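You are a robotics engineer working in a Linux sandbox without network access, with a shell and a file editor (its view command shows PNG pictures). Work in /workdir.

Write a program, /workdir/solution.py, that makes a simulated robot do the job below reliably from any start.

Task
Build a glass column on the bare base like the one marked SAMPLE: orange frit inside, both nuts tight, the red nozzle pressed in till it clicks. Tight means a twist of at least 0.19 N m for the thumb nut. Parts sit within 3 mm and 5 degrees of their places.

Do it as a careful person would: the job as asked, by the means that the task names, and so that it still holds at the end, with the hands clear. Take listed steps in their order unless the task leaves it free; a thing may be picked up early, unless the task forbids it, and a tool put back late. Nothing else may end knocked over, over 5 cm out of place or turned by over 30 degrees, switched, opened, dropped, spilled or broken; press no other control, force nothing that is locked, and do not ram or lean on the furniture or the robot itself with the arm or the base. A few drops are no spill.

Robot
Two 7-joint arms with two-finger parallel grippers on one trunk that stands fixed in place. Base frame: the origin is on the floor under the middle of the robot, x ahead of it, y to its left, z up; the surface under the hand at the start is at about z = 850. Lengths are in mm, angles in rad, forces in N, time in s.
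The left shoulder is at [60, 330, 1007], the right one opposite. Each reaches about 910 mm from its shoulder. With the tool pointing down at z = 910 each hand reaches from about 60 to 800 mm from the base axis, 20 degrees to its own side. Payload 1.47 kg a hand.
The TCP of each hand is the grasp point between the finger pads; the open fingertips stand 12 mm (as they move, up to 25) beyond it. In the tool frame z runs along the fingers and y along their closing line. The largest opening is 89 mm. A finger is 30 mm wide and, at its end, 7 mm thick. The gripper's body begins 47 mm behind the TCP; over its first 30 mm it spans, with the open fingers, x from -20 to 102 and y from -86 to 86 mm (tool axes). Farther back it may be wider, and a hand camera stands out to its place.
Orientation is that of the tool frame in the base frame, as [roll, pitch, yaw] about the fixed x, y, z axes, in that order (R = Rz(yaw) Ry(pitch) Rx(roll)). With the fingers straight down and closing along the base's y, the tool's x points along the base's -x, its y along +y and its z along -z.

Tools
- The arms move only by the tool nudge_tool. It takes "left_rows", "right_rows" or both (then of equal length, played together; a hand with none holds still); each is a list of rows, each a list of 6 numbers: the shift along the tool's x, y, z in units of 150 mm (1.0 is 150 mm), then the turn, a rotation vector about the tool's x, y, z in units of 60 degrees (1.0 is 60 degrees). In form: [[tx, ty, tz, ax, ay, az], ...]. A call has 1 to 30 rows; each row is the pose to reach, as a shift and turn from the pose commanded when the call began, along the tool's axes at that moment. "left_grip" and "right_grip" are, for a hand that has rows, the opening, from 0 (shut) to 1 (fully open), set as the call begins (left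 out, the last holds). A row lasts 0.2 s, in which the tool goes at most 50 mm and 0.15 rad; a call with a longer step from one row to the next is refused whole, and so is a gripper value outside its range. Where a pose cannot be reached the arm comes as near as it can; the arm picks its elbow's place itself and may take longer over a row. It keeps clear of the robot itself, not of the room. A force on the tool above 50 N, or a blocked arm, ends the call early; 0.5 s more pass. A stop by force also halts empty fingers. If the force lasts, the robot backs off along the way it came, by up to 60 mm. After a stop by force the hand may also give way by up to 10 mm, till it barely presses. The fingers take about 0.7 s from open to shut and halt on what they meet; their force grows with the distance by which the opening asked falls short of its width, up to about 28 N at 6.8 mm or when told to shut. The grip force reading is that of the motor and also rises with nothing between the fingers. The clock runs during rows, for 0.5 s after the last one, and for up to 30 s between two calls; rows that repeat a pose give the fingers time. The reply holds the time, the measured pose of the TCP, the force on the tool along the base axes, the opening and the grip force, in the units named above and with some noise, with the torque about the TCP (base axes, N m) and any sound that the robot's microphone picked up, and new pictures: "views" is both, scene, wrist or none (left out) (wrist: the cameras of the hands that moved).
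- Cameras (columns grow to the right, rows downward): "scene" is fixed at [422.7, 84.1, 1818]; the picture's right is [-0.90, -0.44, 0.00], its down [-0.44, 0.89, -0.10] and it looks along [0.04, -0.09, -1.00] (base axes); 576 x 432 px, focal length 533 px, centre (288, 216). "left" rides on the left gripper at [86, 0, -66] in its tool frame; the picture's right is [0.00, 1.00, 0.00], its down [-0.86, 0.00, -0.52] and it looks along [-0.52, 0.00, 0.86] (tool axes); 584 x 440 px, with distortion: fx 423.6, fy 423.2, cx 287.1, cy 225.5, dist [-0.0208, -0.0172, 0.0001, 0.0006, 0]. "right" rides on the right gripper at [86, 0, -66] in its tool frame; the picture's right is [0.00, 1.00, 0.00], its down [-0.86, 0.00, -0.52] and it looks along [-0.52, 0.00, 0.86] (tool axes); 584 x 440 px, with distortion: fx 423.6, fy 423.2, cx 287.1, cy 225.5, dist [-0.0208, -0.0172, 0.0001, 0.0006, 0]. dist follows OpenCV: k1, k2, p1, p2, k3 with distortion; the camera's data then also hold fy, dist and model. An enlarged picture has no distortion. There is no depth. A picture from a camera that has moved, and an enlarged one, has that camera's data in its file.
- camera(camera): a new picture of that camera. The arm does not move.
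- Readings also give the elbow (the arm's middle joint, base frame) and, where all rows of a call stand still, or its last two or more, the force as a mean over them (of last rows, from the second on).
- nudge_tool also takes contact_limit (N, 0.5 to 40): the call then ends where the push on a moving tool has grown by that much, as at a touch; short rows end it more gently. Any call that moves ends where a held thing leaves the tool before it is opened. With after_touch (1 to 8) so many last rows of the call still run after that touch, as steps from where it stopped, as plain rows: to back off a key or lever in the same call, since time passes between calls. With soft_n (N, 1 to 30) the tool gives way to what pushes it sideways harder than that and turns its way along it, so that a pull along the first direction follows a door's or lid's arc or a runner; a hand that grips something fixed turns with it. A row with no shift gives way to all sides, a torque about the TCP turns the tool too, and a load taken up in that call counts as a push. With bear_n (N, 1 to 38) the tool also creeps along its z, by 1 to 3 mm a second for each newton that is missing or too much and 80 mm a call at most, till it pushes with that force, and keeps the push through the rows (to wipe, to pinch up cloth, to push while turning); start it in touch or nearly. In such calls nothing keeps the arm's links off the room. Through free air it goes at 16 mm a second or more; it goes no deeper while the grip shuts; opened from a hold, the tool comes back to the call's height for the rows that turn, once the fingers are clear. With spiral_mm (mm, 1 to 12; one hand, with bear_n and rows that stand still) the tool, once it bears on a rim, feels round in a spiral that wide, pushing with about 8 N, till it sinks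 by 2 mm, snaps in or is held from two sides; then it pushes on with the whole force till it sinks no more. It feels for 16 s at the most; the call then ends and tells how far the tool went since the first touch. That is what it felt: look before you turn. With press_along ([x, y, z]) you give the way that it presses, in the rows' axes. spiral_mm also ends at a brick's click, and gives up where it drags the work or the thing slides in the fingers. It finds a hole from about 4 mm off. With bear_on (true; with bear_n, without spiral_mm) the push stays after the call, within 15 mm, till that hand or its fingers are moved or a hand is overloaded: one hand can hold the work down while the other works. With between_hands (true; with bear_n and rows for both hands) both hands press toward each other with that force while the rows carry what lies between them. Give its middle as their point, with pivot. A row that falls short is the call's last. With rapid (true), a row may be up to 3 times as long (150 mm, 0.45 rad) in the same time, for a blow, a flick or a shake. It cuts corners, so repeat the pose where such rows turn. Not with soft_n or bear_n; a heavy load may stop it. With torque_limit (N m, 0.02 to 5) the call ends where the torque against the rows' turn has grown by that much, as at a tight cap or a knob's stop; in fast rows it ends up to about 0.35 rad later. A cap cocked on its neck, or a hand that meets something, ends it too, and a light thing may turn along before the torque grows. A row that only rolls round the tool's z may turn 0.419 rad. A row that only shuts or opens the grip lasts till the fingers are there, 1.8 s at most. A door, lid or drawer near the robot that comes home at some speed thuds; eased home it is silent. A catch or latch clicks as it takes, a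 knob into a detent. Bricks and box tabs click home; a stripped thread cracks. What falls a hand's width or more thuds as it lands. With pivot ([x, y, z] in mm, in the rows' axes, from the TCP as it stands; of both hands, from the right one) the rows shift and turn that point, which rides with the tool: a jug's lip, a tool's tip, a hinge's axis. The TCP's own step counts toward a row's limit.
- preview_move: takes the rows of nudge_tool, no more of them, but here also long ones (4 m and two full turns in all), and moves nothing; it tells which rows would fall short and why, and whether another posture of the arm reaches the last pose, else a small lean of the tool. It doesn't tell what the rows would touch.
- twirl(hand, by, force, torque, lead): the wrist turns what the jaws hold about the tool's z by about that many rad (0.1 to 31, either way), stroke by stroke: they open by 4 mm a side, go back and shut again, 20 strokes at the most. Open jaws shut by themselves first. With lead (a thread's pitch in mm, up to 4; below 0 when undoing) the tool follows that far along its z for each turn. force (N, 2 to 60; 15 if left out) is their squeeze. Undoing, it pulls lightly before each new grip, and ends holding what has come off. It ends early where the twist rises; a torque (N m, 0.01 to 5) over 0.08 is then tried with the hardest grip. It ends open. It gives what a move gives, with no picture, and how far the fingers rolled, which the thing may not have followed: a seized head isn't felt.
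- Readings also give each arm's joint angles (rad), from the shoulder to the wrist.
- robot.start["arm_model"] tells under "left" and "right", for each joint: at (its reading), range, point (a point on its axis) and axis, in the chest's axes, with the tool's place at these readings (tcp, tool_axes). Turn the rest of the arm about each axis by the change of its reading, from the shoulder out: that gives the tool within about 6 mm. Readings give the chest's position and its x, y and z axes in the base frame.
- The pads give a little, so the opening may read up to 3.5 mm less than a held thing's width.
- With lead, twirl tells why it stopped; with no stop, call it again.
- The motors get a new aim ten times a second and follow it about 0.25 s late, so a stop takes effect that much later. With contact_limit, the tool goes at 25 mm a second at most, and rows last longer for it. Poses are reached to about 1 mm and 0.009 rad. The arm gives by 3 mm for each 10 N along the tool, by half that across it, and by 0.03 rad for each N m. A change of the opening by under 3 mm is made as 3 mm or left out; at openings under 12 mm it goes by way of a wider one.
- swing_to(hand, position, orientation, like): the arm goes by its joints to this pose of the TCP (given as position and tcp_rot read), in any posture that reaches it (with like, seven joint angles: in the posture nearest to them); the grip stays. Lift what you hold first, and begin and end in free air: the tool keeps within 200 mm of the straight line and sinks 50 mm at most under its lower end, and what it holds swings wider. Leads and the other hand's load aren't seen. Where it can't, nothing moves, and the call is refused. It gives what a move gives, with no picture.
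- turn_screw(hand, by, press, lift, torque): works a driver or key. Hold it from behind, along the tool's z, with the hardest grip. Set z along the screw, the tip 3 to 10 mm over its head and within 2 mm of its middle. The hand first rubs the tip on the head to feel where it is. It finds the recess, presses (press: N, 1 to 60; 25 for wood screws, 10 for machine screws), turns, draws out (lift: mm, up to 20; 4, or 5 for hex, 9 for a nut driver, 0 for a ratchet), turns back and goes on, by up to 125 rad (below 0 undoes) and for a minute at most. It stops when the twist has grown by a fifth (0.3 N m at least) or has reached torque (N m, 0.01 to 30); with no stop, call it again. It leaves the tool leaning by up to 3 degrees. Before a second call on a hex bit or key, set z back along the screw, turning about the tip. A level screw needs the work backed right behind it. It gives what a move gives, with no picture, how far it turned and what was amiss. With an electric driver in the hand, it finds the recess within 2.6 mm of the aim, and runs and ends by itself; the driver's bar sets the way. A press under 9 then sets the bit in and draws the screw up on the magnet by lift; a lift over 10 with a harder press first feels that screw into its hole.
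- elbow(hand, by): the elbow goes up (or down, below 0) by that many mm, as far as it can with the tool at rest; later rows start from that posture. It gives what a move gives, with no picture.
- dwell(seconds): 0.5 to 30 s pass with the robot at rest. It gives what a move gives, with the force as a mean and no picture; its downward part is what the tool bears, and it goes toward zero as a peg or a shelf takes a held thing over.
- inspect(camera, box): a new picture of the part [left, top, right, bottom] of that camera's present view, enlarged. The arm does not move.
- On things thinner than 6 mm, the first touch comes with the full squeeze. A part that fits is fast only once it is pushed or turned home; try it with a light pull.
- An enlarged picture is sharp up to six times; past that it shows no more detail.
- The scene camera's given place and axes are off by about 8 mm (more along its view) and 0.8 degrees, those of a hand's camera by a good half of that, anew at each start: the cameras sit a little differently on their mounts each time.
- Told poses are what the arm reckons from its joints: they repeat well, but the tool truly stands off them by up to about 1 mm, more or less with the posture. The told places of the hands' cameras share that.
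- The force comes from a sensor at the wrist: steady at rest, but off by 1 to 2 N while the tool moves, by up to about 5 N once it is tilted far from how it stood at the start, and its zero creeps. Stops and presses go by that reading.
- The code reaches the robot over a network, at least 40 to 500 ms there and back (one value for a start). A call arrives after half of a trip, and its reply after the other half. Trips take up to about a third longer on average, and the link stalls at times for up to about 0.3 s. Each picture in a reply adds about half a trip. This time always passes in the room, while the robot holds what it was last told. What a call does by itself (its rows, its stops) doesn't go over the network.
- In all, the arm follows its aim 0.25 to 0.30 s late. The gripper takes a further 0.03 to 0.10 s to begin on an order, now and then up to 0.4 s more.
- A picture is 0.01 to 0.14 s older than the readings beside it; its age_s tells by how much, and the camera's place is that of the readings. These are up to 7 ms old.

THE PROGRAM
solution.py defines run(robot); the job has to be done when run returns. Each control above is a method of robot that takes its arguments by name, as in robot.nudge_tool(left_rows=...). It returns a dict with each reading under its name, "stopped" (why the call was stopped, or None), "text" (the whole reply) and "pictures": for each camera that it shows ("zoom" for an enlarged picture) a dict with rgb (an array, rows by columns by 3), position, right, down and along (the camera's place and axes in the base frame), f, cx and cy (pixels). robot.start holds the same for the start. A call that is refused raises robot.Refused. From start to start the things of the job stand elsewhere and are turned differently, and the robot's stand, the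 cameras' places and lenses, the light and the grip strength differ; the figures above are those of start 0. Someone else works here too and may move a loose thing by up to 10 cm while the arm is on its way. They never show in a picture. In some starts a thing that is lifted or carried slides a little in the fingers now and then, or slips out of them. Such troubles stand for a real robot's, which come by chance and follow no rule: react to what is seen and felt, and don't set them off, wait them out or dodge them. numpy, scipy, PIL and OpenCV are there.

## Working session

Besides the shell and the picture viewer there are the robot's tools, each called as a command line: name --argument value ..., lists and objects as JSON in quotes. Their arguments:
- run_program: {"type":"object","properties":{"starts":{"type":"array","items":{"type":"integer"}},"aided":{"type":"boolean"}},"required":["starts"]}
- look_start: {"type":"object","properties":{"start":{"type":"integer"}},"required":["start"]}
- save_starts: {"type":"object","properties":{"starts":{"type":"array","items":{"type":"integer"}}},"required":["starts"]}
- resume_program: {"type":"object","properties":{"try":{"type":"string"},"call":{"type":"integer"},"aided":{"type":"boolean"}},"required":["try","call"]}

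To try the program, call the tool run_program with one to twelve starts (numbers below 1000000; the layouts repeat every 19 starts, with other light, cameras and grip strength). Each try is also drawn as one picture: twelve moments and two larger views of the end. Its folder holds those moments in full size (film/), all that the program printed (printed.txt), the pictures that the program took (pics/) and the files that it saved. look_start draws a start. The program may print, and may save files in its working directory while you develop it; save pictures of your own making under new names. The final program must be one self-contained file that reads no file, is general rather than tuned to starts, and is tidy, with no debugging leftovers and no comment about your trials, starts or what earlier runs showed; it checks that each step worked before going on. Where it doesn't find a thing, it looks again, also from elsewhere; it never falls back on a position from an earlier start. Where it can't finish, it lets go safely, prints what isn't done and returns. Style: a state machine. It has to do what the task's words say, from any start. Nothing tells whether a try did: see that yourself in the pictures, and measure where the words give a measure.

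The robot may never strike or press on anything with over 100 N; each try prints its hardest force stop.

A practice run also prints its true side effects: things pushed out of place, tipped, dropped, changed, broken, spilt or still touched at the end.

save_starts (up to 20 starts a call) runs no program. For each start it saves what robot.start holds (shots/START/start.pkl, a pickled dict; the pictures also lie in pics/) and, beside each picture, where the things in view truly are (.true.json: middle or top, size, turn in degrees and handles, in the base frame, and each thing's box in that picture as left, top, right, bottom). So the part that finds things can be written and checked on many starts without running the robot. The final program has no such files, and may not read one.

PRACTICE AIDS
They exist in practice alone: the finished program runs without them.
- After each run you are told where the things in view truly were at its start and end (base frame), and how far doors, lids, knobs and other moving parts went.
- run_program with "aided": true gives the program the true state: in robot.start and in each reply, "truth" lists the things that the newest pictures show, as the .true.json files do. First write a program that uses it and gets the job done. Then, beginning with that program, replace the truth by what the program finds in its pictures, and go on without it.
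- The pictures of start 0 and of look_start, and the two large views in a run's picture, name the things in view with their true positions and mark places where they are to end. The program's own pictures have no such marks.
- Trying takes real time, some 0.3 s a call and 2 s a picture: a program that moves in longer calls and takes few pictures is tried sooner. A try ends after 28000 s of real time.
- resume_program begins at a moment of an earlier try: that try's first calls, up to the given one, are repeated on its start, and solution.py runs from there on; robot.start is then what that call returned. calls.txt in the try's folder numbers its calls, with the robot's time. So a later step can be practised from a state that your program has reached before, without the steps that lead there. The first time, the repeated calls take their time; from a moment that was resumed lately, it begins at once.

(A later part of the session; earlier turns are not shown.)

```bash
cd /workdir; cat src/80_job.py
```

```text
# ---------------------------------------------------------------------------
# The job.
# ---------------------------------------------------------------------------

# Where each hand looks in a survey: so far behind the bench's edge and out to its own side,
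# toward that azimuth and down at that elevation.
SURVEY = ((170, 80, 0, 58), (160, 260, 55, 60), (140, 400, 75, 66), (150, 260, 115, 68),
          (280, 240, 180, 86), (280, 30, 205, 88), (130, 110, 240, 74), (170, 120, 290, 58))
MOST_ATTEMPTS = 12      # at any one step
FIRM_PUSH = 27.0        # N; more than any push fit needs


class State(enum.Enum):
    """Each state is carried out by the method of ColumnBuilder that bears its name."""
    SURVEY = enum.auto()
    PLAN = enum.auto()
    SEARCH = enum.auto()
    PICK = enum.auto()
    SET_DOWN = enum.auto()
    INSERT = enum.auto()
    CHECK = enum.auto()
    SCREW = enum.auto()
    TIGHTEN = enum.auto()
    PRESS = enum.auto()
    RECOVER = enum.auto()
    FINISH = enum.auto()
    DONE = enum.auto()


class ColumnBuilder:
    def __init__(self, robot):
        self.link, self.bench = Link(robot), Bench()
        self.arms = [Arm(self.link, side, self.bench) for side in ("left", "right")]
        self.arm = self.arms[0]     # the one at work; the other is parked
        self.fitting = self.part = self.planner = self.transfer = None
        self.placed = False         # the part is on its host, but not yet known to be home
        self.calibrated = self.nuts_tight = self.clicked = False
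        self.attempts = 0
        self.insertions = 0         # tried with the present grip

    def run(self):
        state = State.SURVEY
        while state is not State.DONE:
            state = self.step(state)

    def step(self, state):
        try:
            return getattr(self, state.name.lower())()
        except Setback as setback:
            print(f"{state.name}: {setback}")
            self.bench.mishaps.append(self.arm.pose)
            self.attempts += 1
            return State.RECOVER if self.attempts < MOST_ATTEMPTS else State.FINISH

    # ----- What the states share -----

    @property
    def host(self):
        return self.bench.host(self.fitting)

    @property
    def holding(self):
        return any(arm.load for arm in self.arms)

    def use(self, arm):
        for other in self.arms:
            if other is not arm:
                other.park()
        self.arm = arm
        return arm

    def look_over_bench(self, arm):
        """Pictures of the arm's half of the bench, from other places at each new attempt."""
        self.use(arm)
        views = []
        for ahead, aside, azimuth, elevation in SURVEY:
            target = np.array([self.bench.near_edge + ahead, arm.sign * aside, self.bench.level])
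            target += min(self.attempts, 2) * 20 * heading(2.4 * self.attempts)
            arm.travel(looking(target, 410 if elevation > 80 else 430,
                               arm.sign * azimuth * DEG, elevation * DEG))
            views.append(arm.look())
        return views

    def easiest(self, choices):
        """Of several lists of tool poses, the arm and the list that strain the least."""
        def cost(choice):
            arm, tools = choice
            rolling = abs(arm.reach.posture(tools[0]) - arm.posture)[-1]
            return sum(map(arm.reach.strain, tools)) + 0.5 * rolling + 6 * (arm is not self.arm)

        arm, tools = min(itertools.product(self.arms, choices), key=cost)
        if cost((arm, tools)) == np.inf:
            raise Setback("the column is out of reach")
        return self.use(arm), tools

    def look_at_host(self, level):
        """Two pictures of that level over the host, from the side where no rod is in the way."""
        target = apply(self.host.pose, level * Z)
        across = azimuth_of(self.host.pose[:3, 1])
        distance = (self.bench.skyline.ceiling + 85 - target[2]) / np.sin(56 * DEG)
        arm, tools = self.easiest(
            [[looking(target, max(distance, 190), across + (side + skew + aside) * DEG, 56 * DEG, roll)
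              for aside in (-20, 20)]
             for side, skew, roll in lattice((0, 180), (0, -25, 25), np.arange(4) * np.pi / 2)])
        views = []
        for tool in tools:
            arm.travel(tool)
            if arm.opening < 70:
                arm.grip(FULL_OPENING)
            views.append(arm.look())
        self.sight(self.host, views)
        return views

    def sight(self, thing, views):
        if thing is self.bench.base:
            self.bench.sight_base(views)
        else:
            self.bench.sight_part(thing, views)
        if not thing.score:
            raise Setback(f"the {thing.kind.name} is not where it was")

    def sight_load(self, view):
        """Measure how the part sits in the fingers."""
        arm, kind = self.arm, self.arm.load.kind
        arm.load = fit_in_hand(arm.load, view)
        squeezed = kind is RING or arm.opening > arm.load.width - kind.squeeze + 1.5
        if not squeezed or (kind is RING and not convincing(arm.load)):
            arm.load = None
            raise Setback(f"the {kind.name} is not in the fingers")

    def let_go(self):
        arm = self.arm
        self.part.pose = arm.pose @ arm.load.pose
        arm.grip(self.planner.roomy_opening(arm, arm.load, arm.pose))
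        arm.load = None
        arm.creep(arm.reach.eased(backed_off(arm.pose)))
        arm.rise()

    def over_seat(self, height):
        """The tool pose that holds the part so high over its seat."""
        part = shifted(self.bench.seat(self.fitting), height * Z) @ self.transfer.goal
        return part @ inverse(self.arm.load.pose)

    def height_over_seat(self):
        return self.arm.pose[2, 3] - self.over_seat(0)[2, 3]

    def press_till_click(self, idle_force, lowest):
        """Push down in small steps and give way sideways, so that the nozzle goes in straight."""
        arm = self.arm
        for _ in range(25):
            push = arm.force - idle_force
            if self.heard_click() or push[2] > FIRM_PUSH or arm.pose[2, 3] < lowest:
                break
            arm.shift(GIVE[0] * flat(push) - 0.9 * Z)
        self.clicked |= self.heard_click()

    def heard_click(self):
        return "snap" in self.link.heard or "click" in self.link.heard

    def reach_round_nut(self, middle, tip_level):
        """Set open fingers round a nut on the column, rolled back to leave room for turning."""
        position = apply(self.bench.base.pose, middle) + (tip_level + tip_reach(NUT.width)) * Z
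        arm, _ = self.easiest([[hanging(position, azimuth * DEG)] for azimuth in range(-90, 91, 45)])
        tool = hanging(position, azimuth_of(position - arm.reach.shoulder) + 1.3)
        arm.travel(tool)
        arm.grip(NUT.width + 11)
        arm.creep(tool)
        arm.settle(tool)
        return arm

    # ----- The states -----

    def survey(self):
        for arm in self.arms:
            arm.park()
            arm.grip(FULL_OPENING)
        picture = self.link.robot.camera(camera="scene")["pictures"]["scene"]
        self.bench.near_edge = sighted_edge(picture, self.bench.level)
        views_by_hand = [self.look_over_bench(arm) for arm in self.arms]
        calibrate(self.bench, views_by_hand, [arm.opening for arm in self.arms])
        self.calibrated = True
        self.bench.take_stock(sum(views_by_hand, []))
        self.bench.map_clutter(sum(views_by_hand, []))
        return State.PLAN

    def search(self):
        """Look the whole bench over again, since something has been moved or has fallen."""
        views = [view for arm in self.arms for view in self.look_over_bench(arm)]
        self.bench.take_stock(views, [self.part] if self.holding or self.placed else [])
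        self.bench.map_clutter(views)
        if self.missing():
            raise Setback(f"the {self.missing().kind.name} is nowhere to be seen")
        return State.PLAN

    def missing(self):
        """A thing that the next step needs and whose place is not known."""
        needed = [self.bench.base, self.host]
        if not (self.holding or self.placed):
            needed.append(self.bench.part(self.fitting.kind))
        return next((thing for thing in needed if not thing.score), None)

    def plan(self):
        bench = self.bench
        if len(bench.fitted) == len(FITTINGS) or self.attempts >= MOST_ATTEMPTS:
            return State.FINISH
        if not (self.holding or self.placed):
            self.fitting = bench.next_fitting()
            self.part = bench.part(self.fitting.kind)
            self.placed = self.part.kind is RING and not (self.part.score or self.attempts)
        if self.missing():
            return State.SEARCH
        if self.fitting.kind is NOZZLE and not self.nuts_tight:
            return State.TIGHTEN
        if self.placed:
            return State.CHECK
        self.planner = Planner(bench, self.arms, self.part, self.fitting)
        bench.skyline = self.planner.relief
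        self.transfer = self.planner.choose(regrip=self.holding and self.insertions >= 2)
        if not self.transfer:
            self.part.score = 0.0
            raise Setback(f"there is no safe way to move the {self.part.kind.name}")
        if not self.holding:
            return State.PICK
        if self.transfer.direct:
            self.transfer.goal = inverse(bench.seat(self.fitting)) @ self.transfer.goal
            return State.INSERT
        return State.SET_DOWN

    def pick(self):
        arm, load, part = self.use(self.transfer.arm), self.transfer.load, self.part
        part.pose = self.transfer.source

        def over_part(distance):
            return backed_off(part.pose @ inverse(load.pose), distance)

        arm.travel(over_part(HOVER))
        arm.grip(self.planner.roomy_opening(arm, load, over_part(0)))
        views = [arm.look()]
        self.sight(part, views)
        arm.creep(over_part(HOVER))
        self.sight(part, views + [arm.look()])
        fingertips = apply(over_part(0), fingers(round(load.width)).corners)[:, 2].min()
        arm.settle(over_part(min(np.vstack(part.hulls())[:, 2].max() - fingertips + 4, HOVER)))
        arm.feel(over_part(0))
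        if arm.pose[2, 3] > over_part(2.5)[2, 3]:
            raise Setback(f"the fingers met something beside the {part.kind.name}")
        arm.grip(load.width - part.kind.squeeze)
        off = apply(inverse(arm.pose), part.middle) - load.middle
        arm.load = dataclasses.replace(load, pose=shifted(load.pose, off * (X + Z)))
        part.score, self.insertions = 0.0, 0
        arm.creep(shifted(arm.pose, HOVER * Z))
        self.sight_load(arm.look())
        return State.PLAN

    def set_down(self):
        """Put the part on a free spot, from which it can be taken in a better way."""
        arm = self.use(self.transfer.arm)
        arm.travel(self.transfer.goal @ inverse(arm.load.pose))
        self.sight_load(arm.look())
        tool = self.transfer.goal @ inverse(arm.load.pose)
        arm.creep(shifted(tool, 8 * Z))
        arm.feel(shifted(tool, -3 * Z))
        self.let_go()
        self.part.score = 1.0
        self.attempts += 1
        self.sight(self.part, [arm.look()])
        return State.PLAN

    def insert(self):
        arm, fitting = self.use(self.transfer.arm), self.fitting
        views = []
        for side in (-1, 1):
            tool = self.over_seat(fitting.entry + 15)
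            arm.travel(shifted(tool, 45 * side * tool[:3, 1]))
            views.append(arm.look())
        self.sight_load(views[-1])
        self.sight(self.host, views)
        self.insertions += 1
        arm.travel(self.over_seat(fitting.entry + 10))
        arm.creep(self.over_seat(fitting.entry + 10))
        views.insert(0, arm.look())
        self.sight_load(views[0])
        self.sight(self.host, views)
        arm.settle(self.over_seat(fitting.entry + 4))
        idle_force, self.link.heard = arm.force, ""
        arm.feel(self.over_seat(fitting.entry - 5))
        if self.height_over_seat() > fitting.entry - 2.5:
            arm.bear(6, spiral_mm=3)
        for force in (4, 6):
            if self.height_over_seat() > fitting.release + 1.5:
                arm.feel(shifted(arm.pose, ((fitting.release or -2.5) - self.height_over_seat()) * Z), force)
        if fitting.kind is NOZZLE:
            self.press_till_click(idle_force, self.over_seat(-2.5)[2, 3])
        elif self.height_over_seat() > fitting.slide + 1:
            arm.bear(6, spiral_mm=2)
        if self.height_over_seat() > fitting.slide + 1:
            raise Setback(f"the {fitting.kind.name} does not go onto its seat")
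        arm.relax(idle_force)
        self.placed = True
        self.let_go()
        return State.CHECK

    def check(self):
        """See whether the part sits in its place."""
        bench, fitting, part = self.bench, self.fitting, self.part
        views = self.look_at_host(fitting.seat[2])
        seen = fit_on_host(fitting, self.host.pose, views)
        part.pose, part.score = seen.pose, 0.0
        off = apply(inverse(self.host.pose), seen.middle) - fitting.seat
        in_line = convincing(seen) and length(flat(off)) < 3
        if part.kind is NUT:
            home = fitting.seat[2] + off[2] < NUT_HOME + 2.6
            if in_line and not home and off[2] < 3:
                return State.SCREW
        elif part.kind is RING:
            home = off[2] < fitting.slide       # the tube takes it the rest of the way
        else:
            home = abs(off[2]) < 2.5 and seen.tilt < 5 * DEG
            if in_line and part.kind is NOZZLE and not (home and self.clicked):
                return State.PRESS
        self.placed = False
        if not (in_line and home):
            part.score = seen.score * convincing(seen)
            raise Setback(f"the {part.kind.name} does not sit in its place")
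        if self.host is bench.base:
            bench.fitted.append(fitting)
            bench.loose.remove(part)
            bench.mishaps, self.attempts = [], 0
        return State.PLAN

    def screw(self):
        """Run a nut down, but not quite: one nut alone would tip the block under it."""
        height = apply(inverse(self.bench.base.pose), self.part.middle)[2]
        height = min(height, self.fitting.seat[2])
        self.attempts += 1
        for _ in range(2):
            to_go = 2 * np.pi * (height - NUT_HOME - 0.6) / THREAD_PITCH
            if to_go > 1:
                arm = self.reach_round_nut(flat(self.fitting.seat) + height * Z, -3)
                self.link.call("twirl", hand=arm.side, by=float(min(to_go, 17)), lead=THREAD_PITCH)
                height -= THREAD_PITCH * self.link.reply["fingers rolled"] / (2 * np.pi)
            if self.link.reply["stopped"]:
                break
        self.arm.rise()
        return State.PLAN

    def tighten(self):
        """Turn the nuts in turns until both resist. Pressing down keeps the base from spinning."""
        resisted = 0
        for stroke in range(24):
            if stroke % 6 == 5:
                self.look_at_host(NUT_HOME)
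            arm = self.reach_round_nut((-1) ** stroke * ROD_X * X + NUT_HOME * Z, -1)
            idle_force, idle_twist = arm.force, arm.read("wrist_torque")[2]
            arm.grip(0)
            arm.bear(8)
            twist = arm.read("wrist_torque")[2] - idle_twist
            stopped = arm.nudge([turning(0.07 * row * Z) for row in range(1, 31)], bear_n=8,
                                torque_limit=float(max(TIGHT_TWIST - twist, 0.12)))
            resisted = resisted + 1 if stopped and "torque" in self.link.reply["stopped"] else 0
            arm.relax(idle_force)
            arm.grip(NUT.width + 11)
            arm.rise()
            if resisted == 4:
                break
        else:
            raise Setback("the thumb nuts do not get tight")
        self.look_at_host(NUT_HOME)
        self.nuts_tight, self.attempts = True, 0
        return State.PLAN

    def press(self):
        """Push the nozzle home with the tips of the shut fingers."""
        top = self.part.middle + (NOZZLE.solid.corners[:, 2].max() + tip_reach(0)) * Z
        arm, [tool] = self.easiest([[hanging(top, azimuth * DEG)] for azimuth in range(-90, 91, 45)])
        self.attempts += 1
        arm.travel(shifted(tool, 15 * Z))
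        arm.grip(0)
        arm.settle(shifted(tool, 5 * Z))
        idle_force, self.link.heard = arm.force, ""
        arm.feel(shifted(tool, -10 * Z))
        self.press_till_click(idle_force, tool[2, 3] - 12)
        self.clicked |= (arm.force - idle_force)[2] > FIRM_PUSH
        arm.move(shifted(arm.pose, 30 * Z), step=10)
        return State.PLAN

    def recover(self):
        """Get into free air and see whether the part is still held."""
        self.arm.rise()
        if self.arm.load:
            self.sight_load(self.arm.look())
        return State.PLAN if self.calibrated else State.SURVEY

    def finish(self):
        """Put down what is still held, take the hands away and tell what is not done."""
        with contextlib.suppress(Setback):
            self.transfer = self.holding and self.planner.to_bench([])
            if self.transfer:
                self.set_down()
        for arm in self.arms:
            with contextlib.suppress(Setback):
                arm.park()
        undone = [f"{fitting.kind.name} not fitted" for fitting in FITTINGS[len(self.bench.fitted):]]
        undone += [] if self.nuts_tight else ["nuts not tight"]
        print(f"Not done: {', '.join(undone)}." if undone else "The column is built.")
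        return State.DONE


def run(robot):
    ColumnBuilder(robot).run()
```

```bash
cd /workdir; cat src/10_geometry.py src/20_shapes.py
```

```text
"""Builds a glass column on the bare base, like the sample.

The hand cameras survey the bench and are calibrated on what they see. Each part is then found
by colour and shape, looked at from close by, picked up, measured in the fingers, lowered onto
its seat by sight and touch, and checked there. The thumb nuts are run down and tightened in
turns, and the nozzle is pressed in until it clicks.

The job is the state machine ColumnBuilder at the end of this file.
"""

import contextlib
import copy
import dataclasses
import enum
import functools
import itertools

import cv2
import numpy as np
from scipy import ndimage
from scipy.spatial.transform import Rotation

X, Y, Z = np.eye(3)
DEG = np.pi / 180


# ---------------------------------------------------------------------------
# Geometry. A pose is a 4 x 4 matrix; lengths are in mm.
# ---------------------------------------------------------------------------

def length(v):
    return np.linalg.norm(v, axis=-1)


def unit(v):
    v = np.asarray(v, float)
    return v / np.maximum(length(v)[..., None], 1e-9)


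def dot(a, b):
    return (a * b).sum(-1)


def flat(v):
    return v * (X + Y)


def turn(vector):
    return Rotation.from_rotvec(vector).as_matrix()


def turn_vector(rotation):
    return Rotation.from_matrix(rotation).as_rotvec()


def angle(a, b):
    return np.arccos(np.clip(dot(unit(a), unit(b)), -1, 1))


def angle_about(axis, a, b):
    return np.arctan2(dot(np.cross(a, b), axis), dot(a, b))


def revolve(v, axis, by):
    """Turn vectors about axes that are square to them."""
    return v * np.cos(by)[..., None] + np.cross(axis, v) * np.sin(by)[..., None]


def swing(a, b):
    """The rotation vector of the shortest turn from direction a to b."""
    return unit(np.cross(a, b)) * angle(a, b)


def heading(azimuth):
    return np.array([np.cos(azimuth), np.sin(azimuth), 0.0])


def azimuth_of(v):
    return float(np.arctan2(v[1], v[0]))


def pose(position=(0, 0, 0), rotation=np.eye(3)):
    result = np.eye(4)
    result[:3, :3] = rotation
    result[:3, 3] = position
    return result


def turning(vector):
    return pose(rotation=turn(vector))


def inverse(p):
    return pose(-p[:3, :3].T @ p[:3, 3], p[:3, :3].T)


def shifted(p, by):
    return pose(p[:3, 3] + by, p[:3, :3])


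def nudged(p, step):
    """The pose after a shift and a turn about its own origin, both along the base's axes."""
    return pose(p[:3, 3] + step[:3], turn(step[3:]) @ p[:3, :3])


def step_between(a, b):
    """The step that nudges pose a into pose b."""
    return np.r_[b[:3, 3] - a[:3, 3], turn_vector(b[:3, :3] @ a[:3, :3].T)]


def apply(p, points):
    return np.asarray(points) @ p[:3, :3].T + p[:3, 3]


def lattice(*axes):
    return np.stack(np.meshgrid(*axes, indexing="ij"), -1).reshape(-1, len(axes)).astype(float)


# ---------------------------------------------------------------------------
# Shapes, used both to recognise things and to keep clear of them.
# ---------------------------------------------------------------------------

def segment(a, b, step):
    """Points along a straight edge, each with the edge's direction."""
    a, b = np.asarray(a, float), np.asarray(b, float)
    count = max(1, int(round(length(b - a) / step)))
    share = (np.arange(count)[:, None] + 0.5) / count
    return np.hstack([a + share * (b - a), np.tile(unit(b - a), (count, 1))])


class Box:
    def __init__(self, low, high):
        self.middle = (np.array(low, float) + high) / 2
        self.half = abs(np.array(high, float) - low) / 2
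        self.corners = self.middle + self.half * lattice(*[(-1, 1)] * 3)

    def moved(self, by):
        return Box(self.middle + by - self.half, self.middle + by + self.half)

    def depth(self, points):
        return (self.half - abs(points - self.middle)).min(-1)

    def creases(self):
        return [segment(a, b, 2.5) for a, b in itertools.combinations(self.corners, 2)
                if np.count_nonzero(a - b) == 1]

    def flanks(self, eye):
        return []

    def skin(self, step):
        points = lattice(*[np.linspace(-1, 1, int(np.ceil(2 * h / step)) + 1) for h in self.half])
        return self.middle + self.half * points[abs(points).max(1) == 1]


class Lathe:
    """A turned shape: (radius, z) pairs from the bottom up, about an upright axis at x."""

    def __init__(self, *profile, x=0.0):
        self.radii, self.levels = np.array(profile, float).T
        self.foot = x * X
        self.corners = np.vstack([self.circle(r, z, 24)[:, :3] for r, z in profile])

    def moved(self, by):
        return Lathe(*zip(self.radii, self.levels + by[2]), x=self.foot[0] + by[0])

    def circle(self, radius, level, count):
        around = np.arange(count) * 2 * np.pi / count
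        out = np.c_[np.cos(around), np.sin(around), 0 * around]
        return np.hstack([self.foot + radius * out + level * Z, np.cross(Z, out)])

    def depth(self, points):
        x, y, z = np.moveaxis(points - self.foot, -1, 0)
        return np.min([np.interp(z, self.levels, self.radii) - np.hypot(x, y),
                       z - self.levels[0], self.levels[-1] - z], axis=0)

    def creases(self):
        return [self.circle(r, z, int(12 + 3 * r)) for r, z in zip(self.radii, self.levels)]

    def flanks(self, eye):
        """The lines along which the straight stretches are seen edge on from the eye."""
        lines = []
        toward = flat(eye - self.foot)
        for radius, next_radius, low, high in zip(self.radii, self.radii[1:],
                                                  self.levels, self.levels[1:]):
            if radius == next_radius and radius < length(toward):
                for side in (-1, 1):
                    way = heading(azimuth_of(toward) + side * np.arccos(radius / length(toward)))
                    foot = self.foot + radius * way
                    lines.append(segment(foot + low * Z, foot + high * Z, 1 + (high - low) / 70))
        return lines

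    def skin(self, step):
        low, high = self.levels[[0, -1]]
        return np.vstack([self.circle(np.interp(z, self.levels, self.radii), z, 24)[:, :3]
                          for z in np.linspace(low, high, int(np.ceil((high - low) / step)) + 1)])


class Solid:
    """A union of boxes and turned shapes, less its bores."""

    def __init__(self, *pieces, bores=(), clear=False):
        self.pieces, self.bores, self.clear = pieces, tuple(bores), clear
        self.corners = np.vstack([piece.corners for piece in pieces])
        self.radius = length(self.corners).max()

    def moved(self, by):
        return Solid(*[piece.moved(by) for piece in self.pieces],
                     bores=[bore.moved(by) for bore in self.bores])

    def joined(self, other):
        return Solid(*self.pieces, *other.pieces, bores=self.bores + other.bores)

    def creases(self):
        return np.vstack([line for piece in self.pieces + self.bores for line in piece.creases()])

    def skin(self):
        return np.vstack([piece.skin(4) for piece in self.pieces])

    def hulls(self, place):
        """The corners of each convex piece, with the solid at that pose."""
        return [apply(place, piece.corners) for piece in self.pieces]

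    def edges(self, eye):
        """Points and directions of the edges that are in sight from the eye."""
        lines = np.vstack([self.creases] + [line for piece in self.pieces + self.bores
                                            for line in piece.flanks(eye)])
        if not self.clear:
            steps = np.geomspace(0.5, 2 * self.radius, 12 + int(self.radius / 4))
            sight = lines[:, :3] + steps[:, None, None] * unit(eye - lines[:, :3])
            inside = np.any([piece.depth(sight) > 0.05 for piece in self.pieces], axis=0)
            for bore in self.bores:
                inside &= bore.depth(sight) < -0.05
            lines = lines[~inside.any(0)]
        return lines[:, :3], lines[:, 3:]


def tip_reach(opening):
    """How far the fingertips stand beyond the TCP; the fingers swing on 55 mm links."""
    return np.sqrt(55 ** 2 - (opening / 2 - 9) ** 2) - 30.0


@functools.lru_cache(maxsize=None)
def fingers(opening):
    """The fingers with their links, in the tool frame."""
    half, tip = opening / 2, tip_reach(opening)
    return Solid(*[Box((-width, side * inner, tip - back), (width, side * outer, tip - front))
                   for side in (-1, 1) for width, inner, outer, front, back in
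                   ((15.5, half, half + 7, 0, 39), (8, half + 7, half + 10.5, 7, 22),
                    (8, half + 7, half + 13.5, 22, 39), (15, half, half + 20, 38, 74),
                    (9, half + 20, half + 34, 49, 74), (7, half + 34, 56 + 0.68 * half, 57, 90))])


@functools.lru_cache(maxsize=None)
def hand(opening):
    """The fingers, the gripper's body, the camera and the arm's last link, in the tool frame."""
    return Solid(*fingers(opening).pieces, Box((-15, -25, -48), (15, 25, -15)),
                 Box((-25, -50, -72), (25, 50, -48)), Box((-29, -50, -98), (29, 50, -72)),
                 Box((-38, -50, -150), (38, 50, -98)), Box((-56, -17, -115), (-30, 17, -79)),
                 Box((25, -12, -120), (74, 12, -86)), Box((73, -15, -96), (105, 15, -62)),
                 Lathe((50, -300), (50, -150)))


BULGE = Lathe((15, -65), (45, -50), (65, -15), (65, 15))     # several of these cover the forearm


# ---------------------------------------------------------------------------
# The parts, and the order in which they go together.
# ---------------------------------------------------------------------------

ROD_X = 33.0            # each rod stands this far from the column's axis
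ROD_TOP = 148.0         # over the middle of the base plate
NUT_HOME = 140.0        # a tight nut's middle over that of the base plate
THREAD_PITCH = 1.0
TIGHT_TWIST = 0.3       # N m, safely over the 0.19 that makes a thumb nut tight


def at_rods(*profile):
    return [Lathe(*profile, x=x) for x in (-ROD_X, ROD_X)]


@dataclasses.dataclass(frozen=True, eq=False)
class Kind:
    """A kind of thing. Its frame lies in its middle, with z up as it sits in the column."""
    name: str
    colour: str
    solid: Solid
    width: float = 0.0          # between the pads
    squeeze: float = 7.0        # by how much the grip is asked to fall short of the width
    tip_levels: tuple = ()      # the z down to which the fingertips may reach, the best first
    round: bool = True
    reversible: bool = False    # the same either way up


PLATE = Box((-56, -42, -7), (56, 42, 7))
BARE_BASE = Solid(PLATE, *at_rods((3, 7), (3, ROD_TOP - 1), (2, ROD_TOP)))
BASE = Kind("base", "slate", Solid(PLATE), round=False)
BOARD = Kind("parts board", "grey", Solid(Box((-80, -80, -8), (80, 80, 8))), round=False)
OUTLET = Kind("outlet block", "white",
              Solid(Box((-45, -16, -16), (45, 16, 0)), Lathe((7.5, 0), (7.5, 14.5), (6, 16)),
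                    bores=at_rods((3.3, -16), (3.3, 0))),
              width=32, tip_levels=(-12, -8, -5), round=False)
RING = Kind("seal ring", "black",
            Solid(Lathe((13.9, -3.8), (13.9, 3.8)), bores=[Lathe((8, -3.8), (8, 3.8))]),
            width=28, squeeze=2.7, tip_levels=(-2.5, -1.5), reversible=True)
TUBE = Kind("glass tube", "glass",
            Solid(Lathe((12, -42.5), (12, 42.5)), bores=[Lathe((7.9, -42.5), (7.9, 42.5))],
                  clear=True),
            width=24, squeeze=6, tip_levels=(15, 25), reversible=True)
FRIT = Kind("frit", "orange", Solid(Lathe((6, -8), (7.2, -6.8), (7.2, 6.8), (6, 8))),
            width=14.4, squeeze=5, tip_levels=(-1.5, 1), reversible=True)
INLET = Kind("inlet block", "blue",
             Solid(Box((-45, -16, -4), (45, 16, 12)), Lathe((6, -12), (7.5, -10.5), (7.5, -4)),
                   bores=[*at_rods((3.3, -4), (3.3, 12)), Lathe((2.8, 2), (2.8, 12))]),
             width=32, tip_levels=(-1, 3, 6, 7.5), round=False)
NUT = Kind("thumb nut", "black",
           Solid(Lathe((12.5, -3), (12.5, 8)), Lathe((6.7, -8), (6.7, -3)),
                 bores=[Lathe((3.3, -8), (3.3, 8))]),
           width=25, squeeze=9, tip_levels=(-4, -1, 2))
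NOZZLE = Kind("nozzle", "red",
              Solid(Lathe((7, -7.5), (7, 12.5), (4.2, 15.5)), Lathe((2.55, -15.3), (2.55, -7.5))),
              width=14, tip_levels=(-3, 1, 4))


@dataclasses.dataclass(frozen=True, eq=False)
class Fitting:
    """How a part goes onto its host, in the host's frame."""
    kind: Kind
    seat: np.ndarray    # where its middle comes to rest
    entry: float        # the height over the seat at which it meets what guides it
    release: float = 0  # the height over the seat at which it should be let go
    slide: float = 2    # the greatest height over the seat from which it gets home alone


FITTINGS = (        # their host is the base
    Fitting(OUTLET, 23 * Z, entry=141, release=38, slide=50),
    Fitting(RING, 27 * Z, entry=16, slide=8),
    Fitting(TUBE, 73.5 * Z, entry=8),
    Fitting(FRIT, 47 * Z, entry=77, release=72, slide=74),
    Fitting(INLET, 120 * Z, entry=32),
    Fitting(NUT, 145.7 * Z - ROD_X * X, entry=10.3, slide=3),
    Fitting(NUT, 145.7 * Z + ROD_X * X, entry=10.3, slide=3),
    Fitting(NOZZLE, 139.5 * Z, entry=8),
)
# The rods leave the hand little room, so the ring is best put on the outlet block beforehand.
RING_ON_OUTLET = Fitting(RING, 4 * Z, entry=16, slide=8)


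def assembly(fittings):
    """The base with those parts on it."""
    solid = BARE_BASE
    for fitting in fittings:
        middle = flat(fitting.seat) + NUT_HOME * Z if fitting.kind is NUT else fitting.seat
        solid = solid.joined(fitting.kind.solid.moved(middle))
    return solid


@dataclasses.dataclass(eq=False)
class Thing:
    kind: Kind
    pose: np.ndarray
    score: float = 0.0  # how well the pictures bear it out; 0 while it is missing

    @property
    def middle(self):
        return self.pose[:3, 3]

    @property
    def tilt(self):
        tilt = angle(self.pose[:3, 2], Z)
        return min(tilt, np.pi - tilt) if self.kind.reversible else tilt

    def hulls(self):
        return self.kind.solid.hulls(self.pose)


@dataclasses.dataclass(eq=False)
class Load(Thing):
    """A thing in the fingers, with its pose in the tool frame."""
    width: float = 0.0
```

```bash
cd /workdir; cat src/45_near.py src/50_bench.py src/70_plan.py
```

```text
# ---------------------------------------------------------------------------
# Looking at a part in the fingers and on the column.
# ---------------------------------------------------------------------------

def fit_in_hand(load, view):
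    """A held thing's pose in the tool frame. It can only slide and turn between the pads.

    One picture hardly tells its distance, so a slide is taken to be as nearly plumb as may be.
    """
    tool, solid, views = view.told @ inverse(MOUNT), load.kind.solid, [view.uncovered()]
    held, closing, axes = tool @ load.pose, tool[:3, 1], np.kron(np.eye(2), tool[:3, :3])
    firmness = axes @ np.diag(1 / np.array([1.0, 0.3, 1.0, 0.003, 0.03, 0.003]) ** 2) @ axes.T
    pinch = apply(inverse(load.pose), np.clip(load.middle, -10, (10, 0, tip_reach(load.width) - 5)))

    def ray(place):
        return unit(place[:3, 3] - view.pose[:3, 3])

    def fit(guess):
        depth = np.r_[ray(guess), 0, 0, 0]
        return fit_edges(solid, guess, views, firmness + 20 * np.outer(depth, depth), 1.5)

    def likelihood(place, score):
        slide = apply(place, pinch) - apply(held, pinch)
        return score - 0.04 * length(flat(slide)) - 0.3 * abs(slide @ ray(held)) / solid.radius

    slides = lattice(np.arange(-14, 14.1, 0.5), (-5, 0, 5)) @ [np.cross(ray(held), closing), ray(held)]
    scans = sorted((scan_edges(solid, nudged(held, np.r_[0, 0, 0, pitch * DEG * closing]), views, slides)
                    for pitch in range(-24, 25, 6)), key=lambda scan: -scan[1])
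    kept = fit(held)
    seen, _ = max([kept] + [fit(guess) for guess, _ in scans[:3]], key=lambda fit: fit[1])
    slid = max((fit(shifted(seen, depth * ray(seen))) for depth in range(-10, 11)),
               key=lambda fit: likelihood(*fit))
    place, score = slid if likelihood(*slid) > likelihood(*kept) + 0.03 else kept
    return dataclasses.replace(load, pose=inverse(tool) @ place, score=score)


def fit_on_host(fitting, host, views):
    """The part at its seat, or wherever it has stuck on the way down to it."""
    kind = fitting.kind
    seat = host @ pose(fitting.seat)
    heights = lattice([0], [0], np.arange(-6 if kind is NUT else 0, fitting.entry + 1))
    stuck, _ = scan_edges(kind.solid, seat, views, heights)
    seated, stuck = refit(kind, seat, views, 1.5), refit(kind, stuck, views, 1.5)
    return stuck if stuck.score > seated.score + 0.03 else seated


# ---------------------------------------------------------------------------
# What is known about the bench.
# ---------------------------------------------------------------------------

TALLEST = 240.0     # what is not known about a place is taken to be this high


def convincing(thing, share=1.0):
    """Glass and steel rods show fewer of their edges than other things do."""
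    return thing.score > share * {TUBE: 0.2, BASE: 0.25}.get(thing.kind, 0.35)


def sighted_edge(picture, level):
    """The x of the bench's near edge, from a picture of the scene camera."""
    view = View(picture, Camera())
    points = lattice(np.arange(150, 900, 5), np.arange(-500, 500, 5), [level])
    points = points[view.shows(view.project(points))]
    columns, rows = view.project(points).astype(int).T
    colours = np.log(blur(view.rgb, 1.5) + 1)[rows, columns]
    colours -= np.median(colours[(points[:, 0] > 500) & (abs(points[:, 1]) < 300)], axis=0)
    light = colours.mean(1)
    on_bench = (abs(light) < 0.3) & (length(colours - light[:, None]) < 0.05)
    return np.percentile(points[on_bench, 0], 2) - 10


class Relief:
    """The height of everything on the bench, as it is and widened by some margins."""

    GRID = Grid(1.0)

    def __init__(self, level, hulls, clutter=None):
        self.ceiling = level + 175      # higher than a finished column
        known = np.full(self.GRID.shape, level, np.float32)
        for corners in sorted(hulls, key=lambda corners: corners[:, 2].max()):
            fill_hull(known, self.GRID.cells(corners)[:, ::-1], corners[:, 2].max())
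        layers = [known]
        if clutter is not None:
            for growth in (2, 4, 8):
                layers.append(dilate(np.maximum(layers[-1], clutter + np.float32(level)), growth))
        self.heights = np.dstack(layers)

    def under(self, points):
        cells = np.clip(np.rint(self.GRID.cells(points)), 0, np.array(self.GRID.shape) - 1)
        return self.heights[tuple(cells.astype(int).T)].T

    def gaps(self, points):
        """How far the points could sink together, for each of the margins."""
        return np.array([(points[:, 2] - layer).min() for layer in self.under(points)])

    def crowding(self, points):
        """What it costs to come near things; infinite where a known one is in the way."""
        known, *widened = np.maximum(-self.gaps(points), 0)
        return np.inf if known else (np.sign(widened) + np.divide(widened, 20)) @ [3, 1, 0.3]

    def lift(self, points):
        """How far the points must rise to be in free air."""
        return max(self.ceiling - points[:, 2].min(), 15 - self.gaps(points)[-1])


class Bench:
    def __init__(self):
        self.level = 850.0
        self.near_edge = 0.0
        self.base, self.sample, self.board = (Thing(kind, np.eye(4)) for kind in (BASE, BASE, BOARD))
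        self.loose = [Thing(fitting.kind, np.eye(4)) for fitting in FITTINGS]
        self.fitted = []            # the fittings that are done
        self.mishaps = []           # the tool poses at which something went wrong
        self.clutter = np.full(Relief.GRID.shape, TALLEST, np.float32)     # of unknown things
        self.skyline = self.relief()

    def part(self, kind):
        """A loose part of that kind. One that lies askew goes first, while there is more room."""
        return max((part for part in self.loose if part.kind is kind),
                   key=lambda part: (part.score > 0, part.tilt))

    def next_fitting(self):
        if not self.fitted and self.part(RING).score and self.part(OUTLET).tilt < 3 * DEG:
            return RING_ON_OUTLET
        return FITTINGS[len(self.fitted)]

    def host(self, fitting):
        return self.part(OUTLET) if fitting is RING_ON_OUTLET else self.base

    def seat(self, fitting):
        """The pose in which a part is to rest, straight under the place where it enters."""
        host = self.host(fitting).pose
        entrance = apply(host, fitting.seat + fitting.entry * Z)
        return pose(entrance - fitting.entry * Z, turn(azimuth_of(host[:3, 0]) * Z))

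    def hulls(self, without=()):
        shapes = [(self.base, assembly(self.fitted)), (self.sample, assembly(FITTINGS))]
        shapes += [(thing, thing.kind.solid) for thing in (self.board, *self.loose)]
        return [hull for thing, solid in shapes if thing.score and thing not in without
                for hull in solid.hulls(thing.pose)]

    def relief(self, without=()):
        return Relief(self.level, self.hulls(without), self.clutter)

    def ground(self):
        """What a loose part can rest on."""
        return Relief(self.level, self.hulls(self.loose))

    def candidates(self, kind, views):
        """Things of that kind that the views show, resting on the bench, the board or the base."""
        ground = self.ground()

        def hover(kind, place):
            points = apply(place, kind.solid.skin)
            return max(ground.gaps(points)[0], 0) + min(points[:, 2].min() - self.level, 0)

        def lies_free(thing):
            points = apply(thing.pose, kind.solid.skin)
            return np.mean(points[:, 2] > ground.under(points)[0]) > 0.4

        spots = colour_spots(kind, views, self.level)[:10 if kind.colour == "black" else 6]
        return filter(lies_free, [recognise(kind, spot, views, hover) for spot in spots])

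    @staticmethod
    def is_sample(base, views):
        """Only the sample has a red nozzle on top."""
        top = apply(base.pose, FITTINGS[-1].seat)
        red = [sample(np.float32(view.mask("red")), view.project(top)[None, None]).item()
               for view in views if view.shows(view.project(top))]
        return sum(red) > 0.4 * len(red)

    @staticmethod
    def assign(things, candidates):
        """Give each thing the best candidate of its kind whose place no other one takes up."""
        for found in sorted(candidates, key=lambda found: -found.score):
            taken = any(thing.score and length(flat(thing.middle - found.middle)) < 12
                        for thing in things)
            wanted = [thing for thing in things if thing.kind is found.kind and not thing.score]
            if wanted and not taken and convincing(found, 0.65):
                wanted[0].pose, wanted[0].score = found.pose, found.score

    def sight_base(self, views):
        """Refine the base's pose; it counts as missing unless the last view shows it."""
        base = self.base
        solid = assembly(self.fitted[:2])
        for fitting in self.fitted:
            if fitting.kind is INLET:       # it hides the rest, and all that follows goes onto it
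                solid = INLET.solid.moved(fitting.seat)
        guess = pose(flat(base.middle) + (self.level + PLATE.half[2]) * Z,
                     turn(azimuth_of(base.pose[:3, 0]) * Z))
        shifts = lattice(*[np.arange(-7.5, 7.6, 1.25)] * 2, [0])
        guess, _ = max((scan_edges(solid, guess @ turning(yaw * DEG * Z), views, shifts)
                        for yaw in (0, -3, 3, -6, 6)), key=lambda scan: scan[1])
        base.pose, _ = fit_edges(solid, guess, views, leeway(5, 1.5, 0.003, 0.1))
        base.score = edge_support(solid, base.pose, views[-1:])
        base.score *= convincing(base)

    def sight_part(self, part, views):
        """Refine a loose part's pose; it counts as missing unless the last view shows it."""
        kind = part.kind
        guess, _ = scan_edges(kind.solid, part.pose, views, lattice(*[np.arange(-4, 4.1)] * 2, [0]))
        part.pose = refit(kind, guess, views).pose
        gap = self.ground().gaps(apply(part.pose, kind.solid.skin))[0]
        if abs(gap) < 4:
            part.pose = refit(kind, shifted(part.pose, -gap * Z), views, rise=0.03).pose
        part.score = edge_support(kind.solid, part.pose, views[-1:])
        part.score *= convincing(part)

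    def take_stock(self, views, elsewhere=()):
        """Find everything anew, but for parts that are known to be elsewhere."""
        for thing in (self.base, self.sample, self.board, *self.loose):
            thing.score = 0.0
        self.assign([self.board], find_slabs(BOARD, views, self.level))
        bases = find_slabs(BASE, views, self.level)
        self.assign([self.sample], [base for base in bases if self.is_sample(base, views)])
        self.assign([self.base], [base for base in bases if not self.is_sample(base, views)])
        if self.base.score:
            near = views_of(BASE, self.base.middle, views)
            self.sight_base(near[::-1])
            self.base.pose = max((self.base.pose, self.base.pose @ turning(np.pi * Z)),
                                 key=lambda place: edge_support(assembly(self.fitted), place, near))
        parts = [part for part in self.loose if part not in elsewhere]
        kinds = dict.fromkeys(part.kind for part in parts)
        self.assign(parts, [found for kind in kinds for found in self.candidates(kind, views)])

    def map_clutter(self, views):
        """Carve out the space through which bare bench or known things were seen."""
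        grid, levels = Grid(5.0), self.level + np.arange(10, TALLEST + 1, 10)
        bare = grid.gather(views, [view.mask("bench") for view in views], [self.level])[0]
        top = bare > 0.7 * grid.gather(views, [view.clear for view in views], [self.level])[0] + 0.1
        row, column = np.argwhere(ndimage.binary_opening(top, iterations=4)).min(0, initial=999) + 2
        tiles = (grid.point((row, column), self.level)
                 + 100 * (lattice(range(7), range(13), [0])[:, None] + lattice((0, 1), (0, 1), [0])))
        on_bench, empty = [view.silhouette(tiles, 1) for view in views], []
        for view, telling in zip(views, on_bench):
            edges = np.hypot(*[length(slope) for slope in view.slopes]) > 5
            known = view.silhouette(self.hulls(), 7)
            other = (ndimage.binary_opening(~view.mask("bench")) | edges) & telling & view.clear & ~known
            other = ndimage.binary_fill_holes(dilate(np.uint8(other), 4))       # glass shows only its rim
            empty.append(telling & (known | ~other))
        free, seen = (grid.gather(views, images, levels) for images in (empty, on_bench))
        stacked = np.logical_and.accumulate(free <= 0.3 * seen + 0.1).sum(0)
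        stacked[:row + 2] = stacked[:, :column + 2] = 0
        solid = dilate(np.uint8(stacked > 4), 2) * (stacked > 1)      # shadows and stains stay low
        self.clutter = np.kron(10 * stacked * solid, np.ones((5, 5))).astype(np.float32)
        self.skyline = self.relief()


# ---------------------------------------------------------------------------
# Choosing a hand, a grip and a place to take a part to.
# ---------------------------------------------------------------------------

@dataclasses.dataclass
class Transfer:
    arm: Arm
    load: Load
    source: np.ndarray      # the part's pose where it is taken
    goal: np.ndarray        # the part's pose where it is to rest
    direct: bool            # onto the column, rather than to a better place on the bench


@functools.lru_cache(maxsize=None)
def grips(kind):
    """Ways to hold the kind, each with its cost, the cheapest first."""
    tip, ways = tip_reach(kind.width), []

    def add(cost, position, rotation, width=kind.width):
        ways.append((cost, Load(kind, pose(position, rotation), width=width)))

    for degrees in range(-175, 181, 5):
        pitch = degrees * DEG
        rotation = turn(-pitch * Y) @ turn(np.pi * X)
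        up = rotation[:, 2]
        cost = 3 * abs(pitch) + 2 * (pitch != 0) + (pitch < 0)
        if degrees in (0, 20, -20, 35, -35, 50, -50, 60, 75, 90):
            low_corner = np.array([-15 * np.sign(pitch), 0, tip])
            pinch = np.array([-10 * np.sign(pitch), 0, tip - 5])
            for rank, level in enumerate(kind.tip_levels):
                add(cost + rank, pinch + ((low_corner - pinch) @ up - level) * up, rotation)
        for aside, depth in lattice((0, -10, 10), (5, 2)):
            add(cost + 13 - depth, (aside, 0, tip - depth) - (kind.tip_levels[0] + 5) * up, rotation)
    if not kind.round:      # a block that lies on its side is taken by its thickness
        slab = kind.solid.pieces[0]
        for roll, pitch, end in lattice((-90, 90), (0, -25, 25, -45, 45), (-29, 29)):
            rotation = turn(pitch * DEG * Y) @ turn(roll * DEG * X)
            pinched = slab.middle + (end, -3 * np.sign(roll), 0)
            add(20 + abs(pitch) / 10, tip * Z - rotation @ pinched, rotation, 2 * slab.half[2])
    return sorted(ways, key=lambda way: way[0])


def variants(kind, place):
    """The poses that leave a thing of that kind looking the same."""
    if not kind.round:
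        return [place, place @ turning(np.pi * Z)]
    place = place @ turning(azimuth_of(place[2, :3]) * Z) if abs(place[2, 2]) < 0.99 else place
    return [place @ turning(flip * Y) @ turning(spin * DEG * Z)
            for flip in (0, np.pi)[:1 + kind.reversible] for spin in range(0, 360, 15)]


class Planner:
    """Weighs transfers of one part against the bench as it is now."""

    def __init__(self, bench, arms, part, fitting):
        self.bench, self.arms, self.part, self.fitting = bench, arms, part, fitting
        self.kind = part.kind
        self.relief = bench.relief(without=[part])
        self.surroundings = bench.relief(without=[part, bench.host(fitting)])

    def roomy_opening(self, arm, load, tool):
        """The widest opening round the part that leaves the fingers room."""
        def gap(extra):
            return self.relief.gaps(arm.bulk(tool, load.width + extra))[0]

        enough = min(gap(0) - 0.3, 1)
        return load.width + next((extra for extra in (14, 10, 7) if gap(extra + 4) > enough), 4)

    def wariness(self, tool):
        """What it costs to go about it in a way that has failed before."""
        misses = [step_between(mishap, tool) for mishap in self.bench.mishaps]
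        return sum(4 * np.exp(-(length(miss[:2]) / 60) ** 2 - (length(miss[3:]) / 0.3) ** 2)
                   for miss in misses)

    def rod_room(self, points):
        x, y, z = apply(inverse(self.bench.base.pose), points).T
        return np.hypot(abs(x) - ROD_X, y)[z < ROD_TOP + 1].min(initial=50) - 3

    def pick_cost(self, arm, load, tool):
        return (arm.reach.strain(backed_off(tool)) / 10 + self.wariness(tool)
                + self.relief.crowding(arm.free_way(tool, load.width + 5)))

    def set_down_cost(self, arm, load, tool):
        return self.pick_cost(arm, load, shifted(tool, 4 * Z) if arm.load else tool)

    def insert_cost(self, arm, load, tool):
        low = shifted(tool, (self.fitting.slide if arm.load else self.fitting.release) * Z)
        shut, opened = (arm.bulk(low, load.width + extra) for extra in (0, 6))
        if load.width != self.kind.width or self.relief.gaps(shut)[0] < 0:
            return np.inf
        return (arm.reach.strain(arm.raised(tool, load.width, load)) + self.wariness(tool)
                + 0.7 * max(4 - self.rod_room(opened), 0) + self.surroundings.crowding(opened))

    def cheapest(self, arm, load, places, cost):
        """The least cost of holding the part so at one of the places, and that place."""
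        tools = np.array(places) @ inverse(load.pose)
        lowest = tools[:, 2, 3] + (tools[:, 2, :3] @ hand(round(load.width)).corners.T).min(1)
        above = lowest > self.bench.level - (6 if arm.load else 1.5)
        tools, places = tools[above], np.array(places)[above]
        strains = arm.reach.strain(tools) + 3 * abs(tools[:, 2, 1])
        least, best = np.inf, None
        for index in np.argsort(strains):
            total = strains[index] + (cost(arm, load, tools[index]) if strains[index] < least else 0)
            if total < least:
                least, best = total, places[index]
        return least, best

    def best(self, sources, goals, direct):
        """The cheapest transfer from one of the sources, or else from the hand, to one of the goals."""
        holds = ([(cost, load, arm) for cost, load in grips(self.kind) for arm in self.arms]
                 if sources else [(0, arm.load, arm) for arm in self.arms if arm.load])
        least, best = np.inf, None
        for cost, load, arm in holds:
            if cost >= least:
                break
            picking, source = self.cheapest(arm, load, sources, self.pick_cost) if sources else (0, None)
            if cost + picking < least:
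                putting, goal = self.cheapest(arm, load, goals,
                                              self.insert_cost if direct else self.set_down_cost)
                if cost + picking + putting < least:
                    least, best = cost + picking + putting, Transfer(arm, load, source, goal, direct)
        return best

    def free_spots(self):
        """The roomiest places on the bench that both hands reach."""
        level = self.bench.level
        room = cv2.distanceTransform(np.uint8(self.relief.heights[..., 1] < level + 1), cv2.DIST_L2, 5)
        spots = lattice(self.bench.near_edge + np.arange(60, 300, 15), np.arange(-240, 241, 15), [level])
        farthest = np.max([length(flat(spots - arm.reach.shoulder)) for arm in self.arms], axis=0)
        room = room[tuple(Relief.GRID.cells(spots).astype(int).T)]
        worth = (np.minimum(room, 70) - 0.5 * np.maximum(farthest - 620, 0)
                 - 1000 * (room < self.kind.solid.radius + 3))
        return spots[np.argsort(-worth)[:3]]

    def resting_places(self, tilt):
        """Poses on the free spots, tilted by that rotation vector or by its opposite."""
        height = -apply(turning(tilt), self.kind.solid.corners)[:, 2].min()
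        return [pose(spot + height * Z, turn(yaw * DEG * Z) @ turn(side * tilt))
                for spot in self.free_spots for yaw in range(0, 360, 30) for side in (-1, 1)]

    def to_column(self, sources):
        return self.best(sources, variants(self.kind, self.bench.seat(self.fitting)), True)

    def to_bench(self, sources):
        """Stand the part up, or lean it so that it falls that way; else lay it half way there."""
        tilts = [] if self.kind is NOZZLE else [0 * X] if self.kind.round else [0 * X, 50 * DEG * X]
        transfers = (self.best(sources, self.resting_places(tilt), False)
                     for tilt in tilts + [90 * DEG * Y])
        return next(filter(None, transfers), None)

    def choose(self, regrip=False):
        held = any(arm.load for arm in self.arms)
        sources = [] if held else variants(self.kind, self.part.pose)
        return (regrip and self.to_bench(sources)) or self.to_column(sources) or self.to_bench(sources)
```

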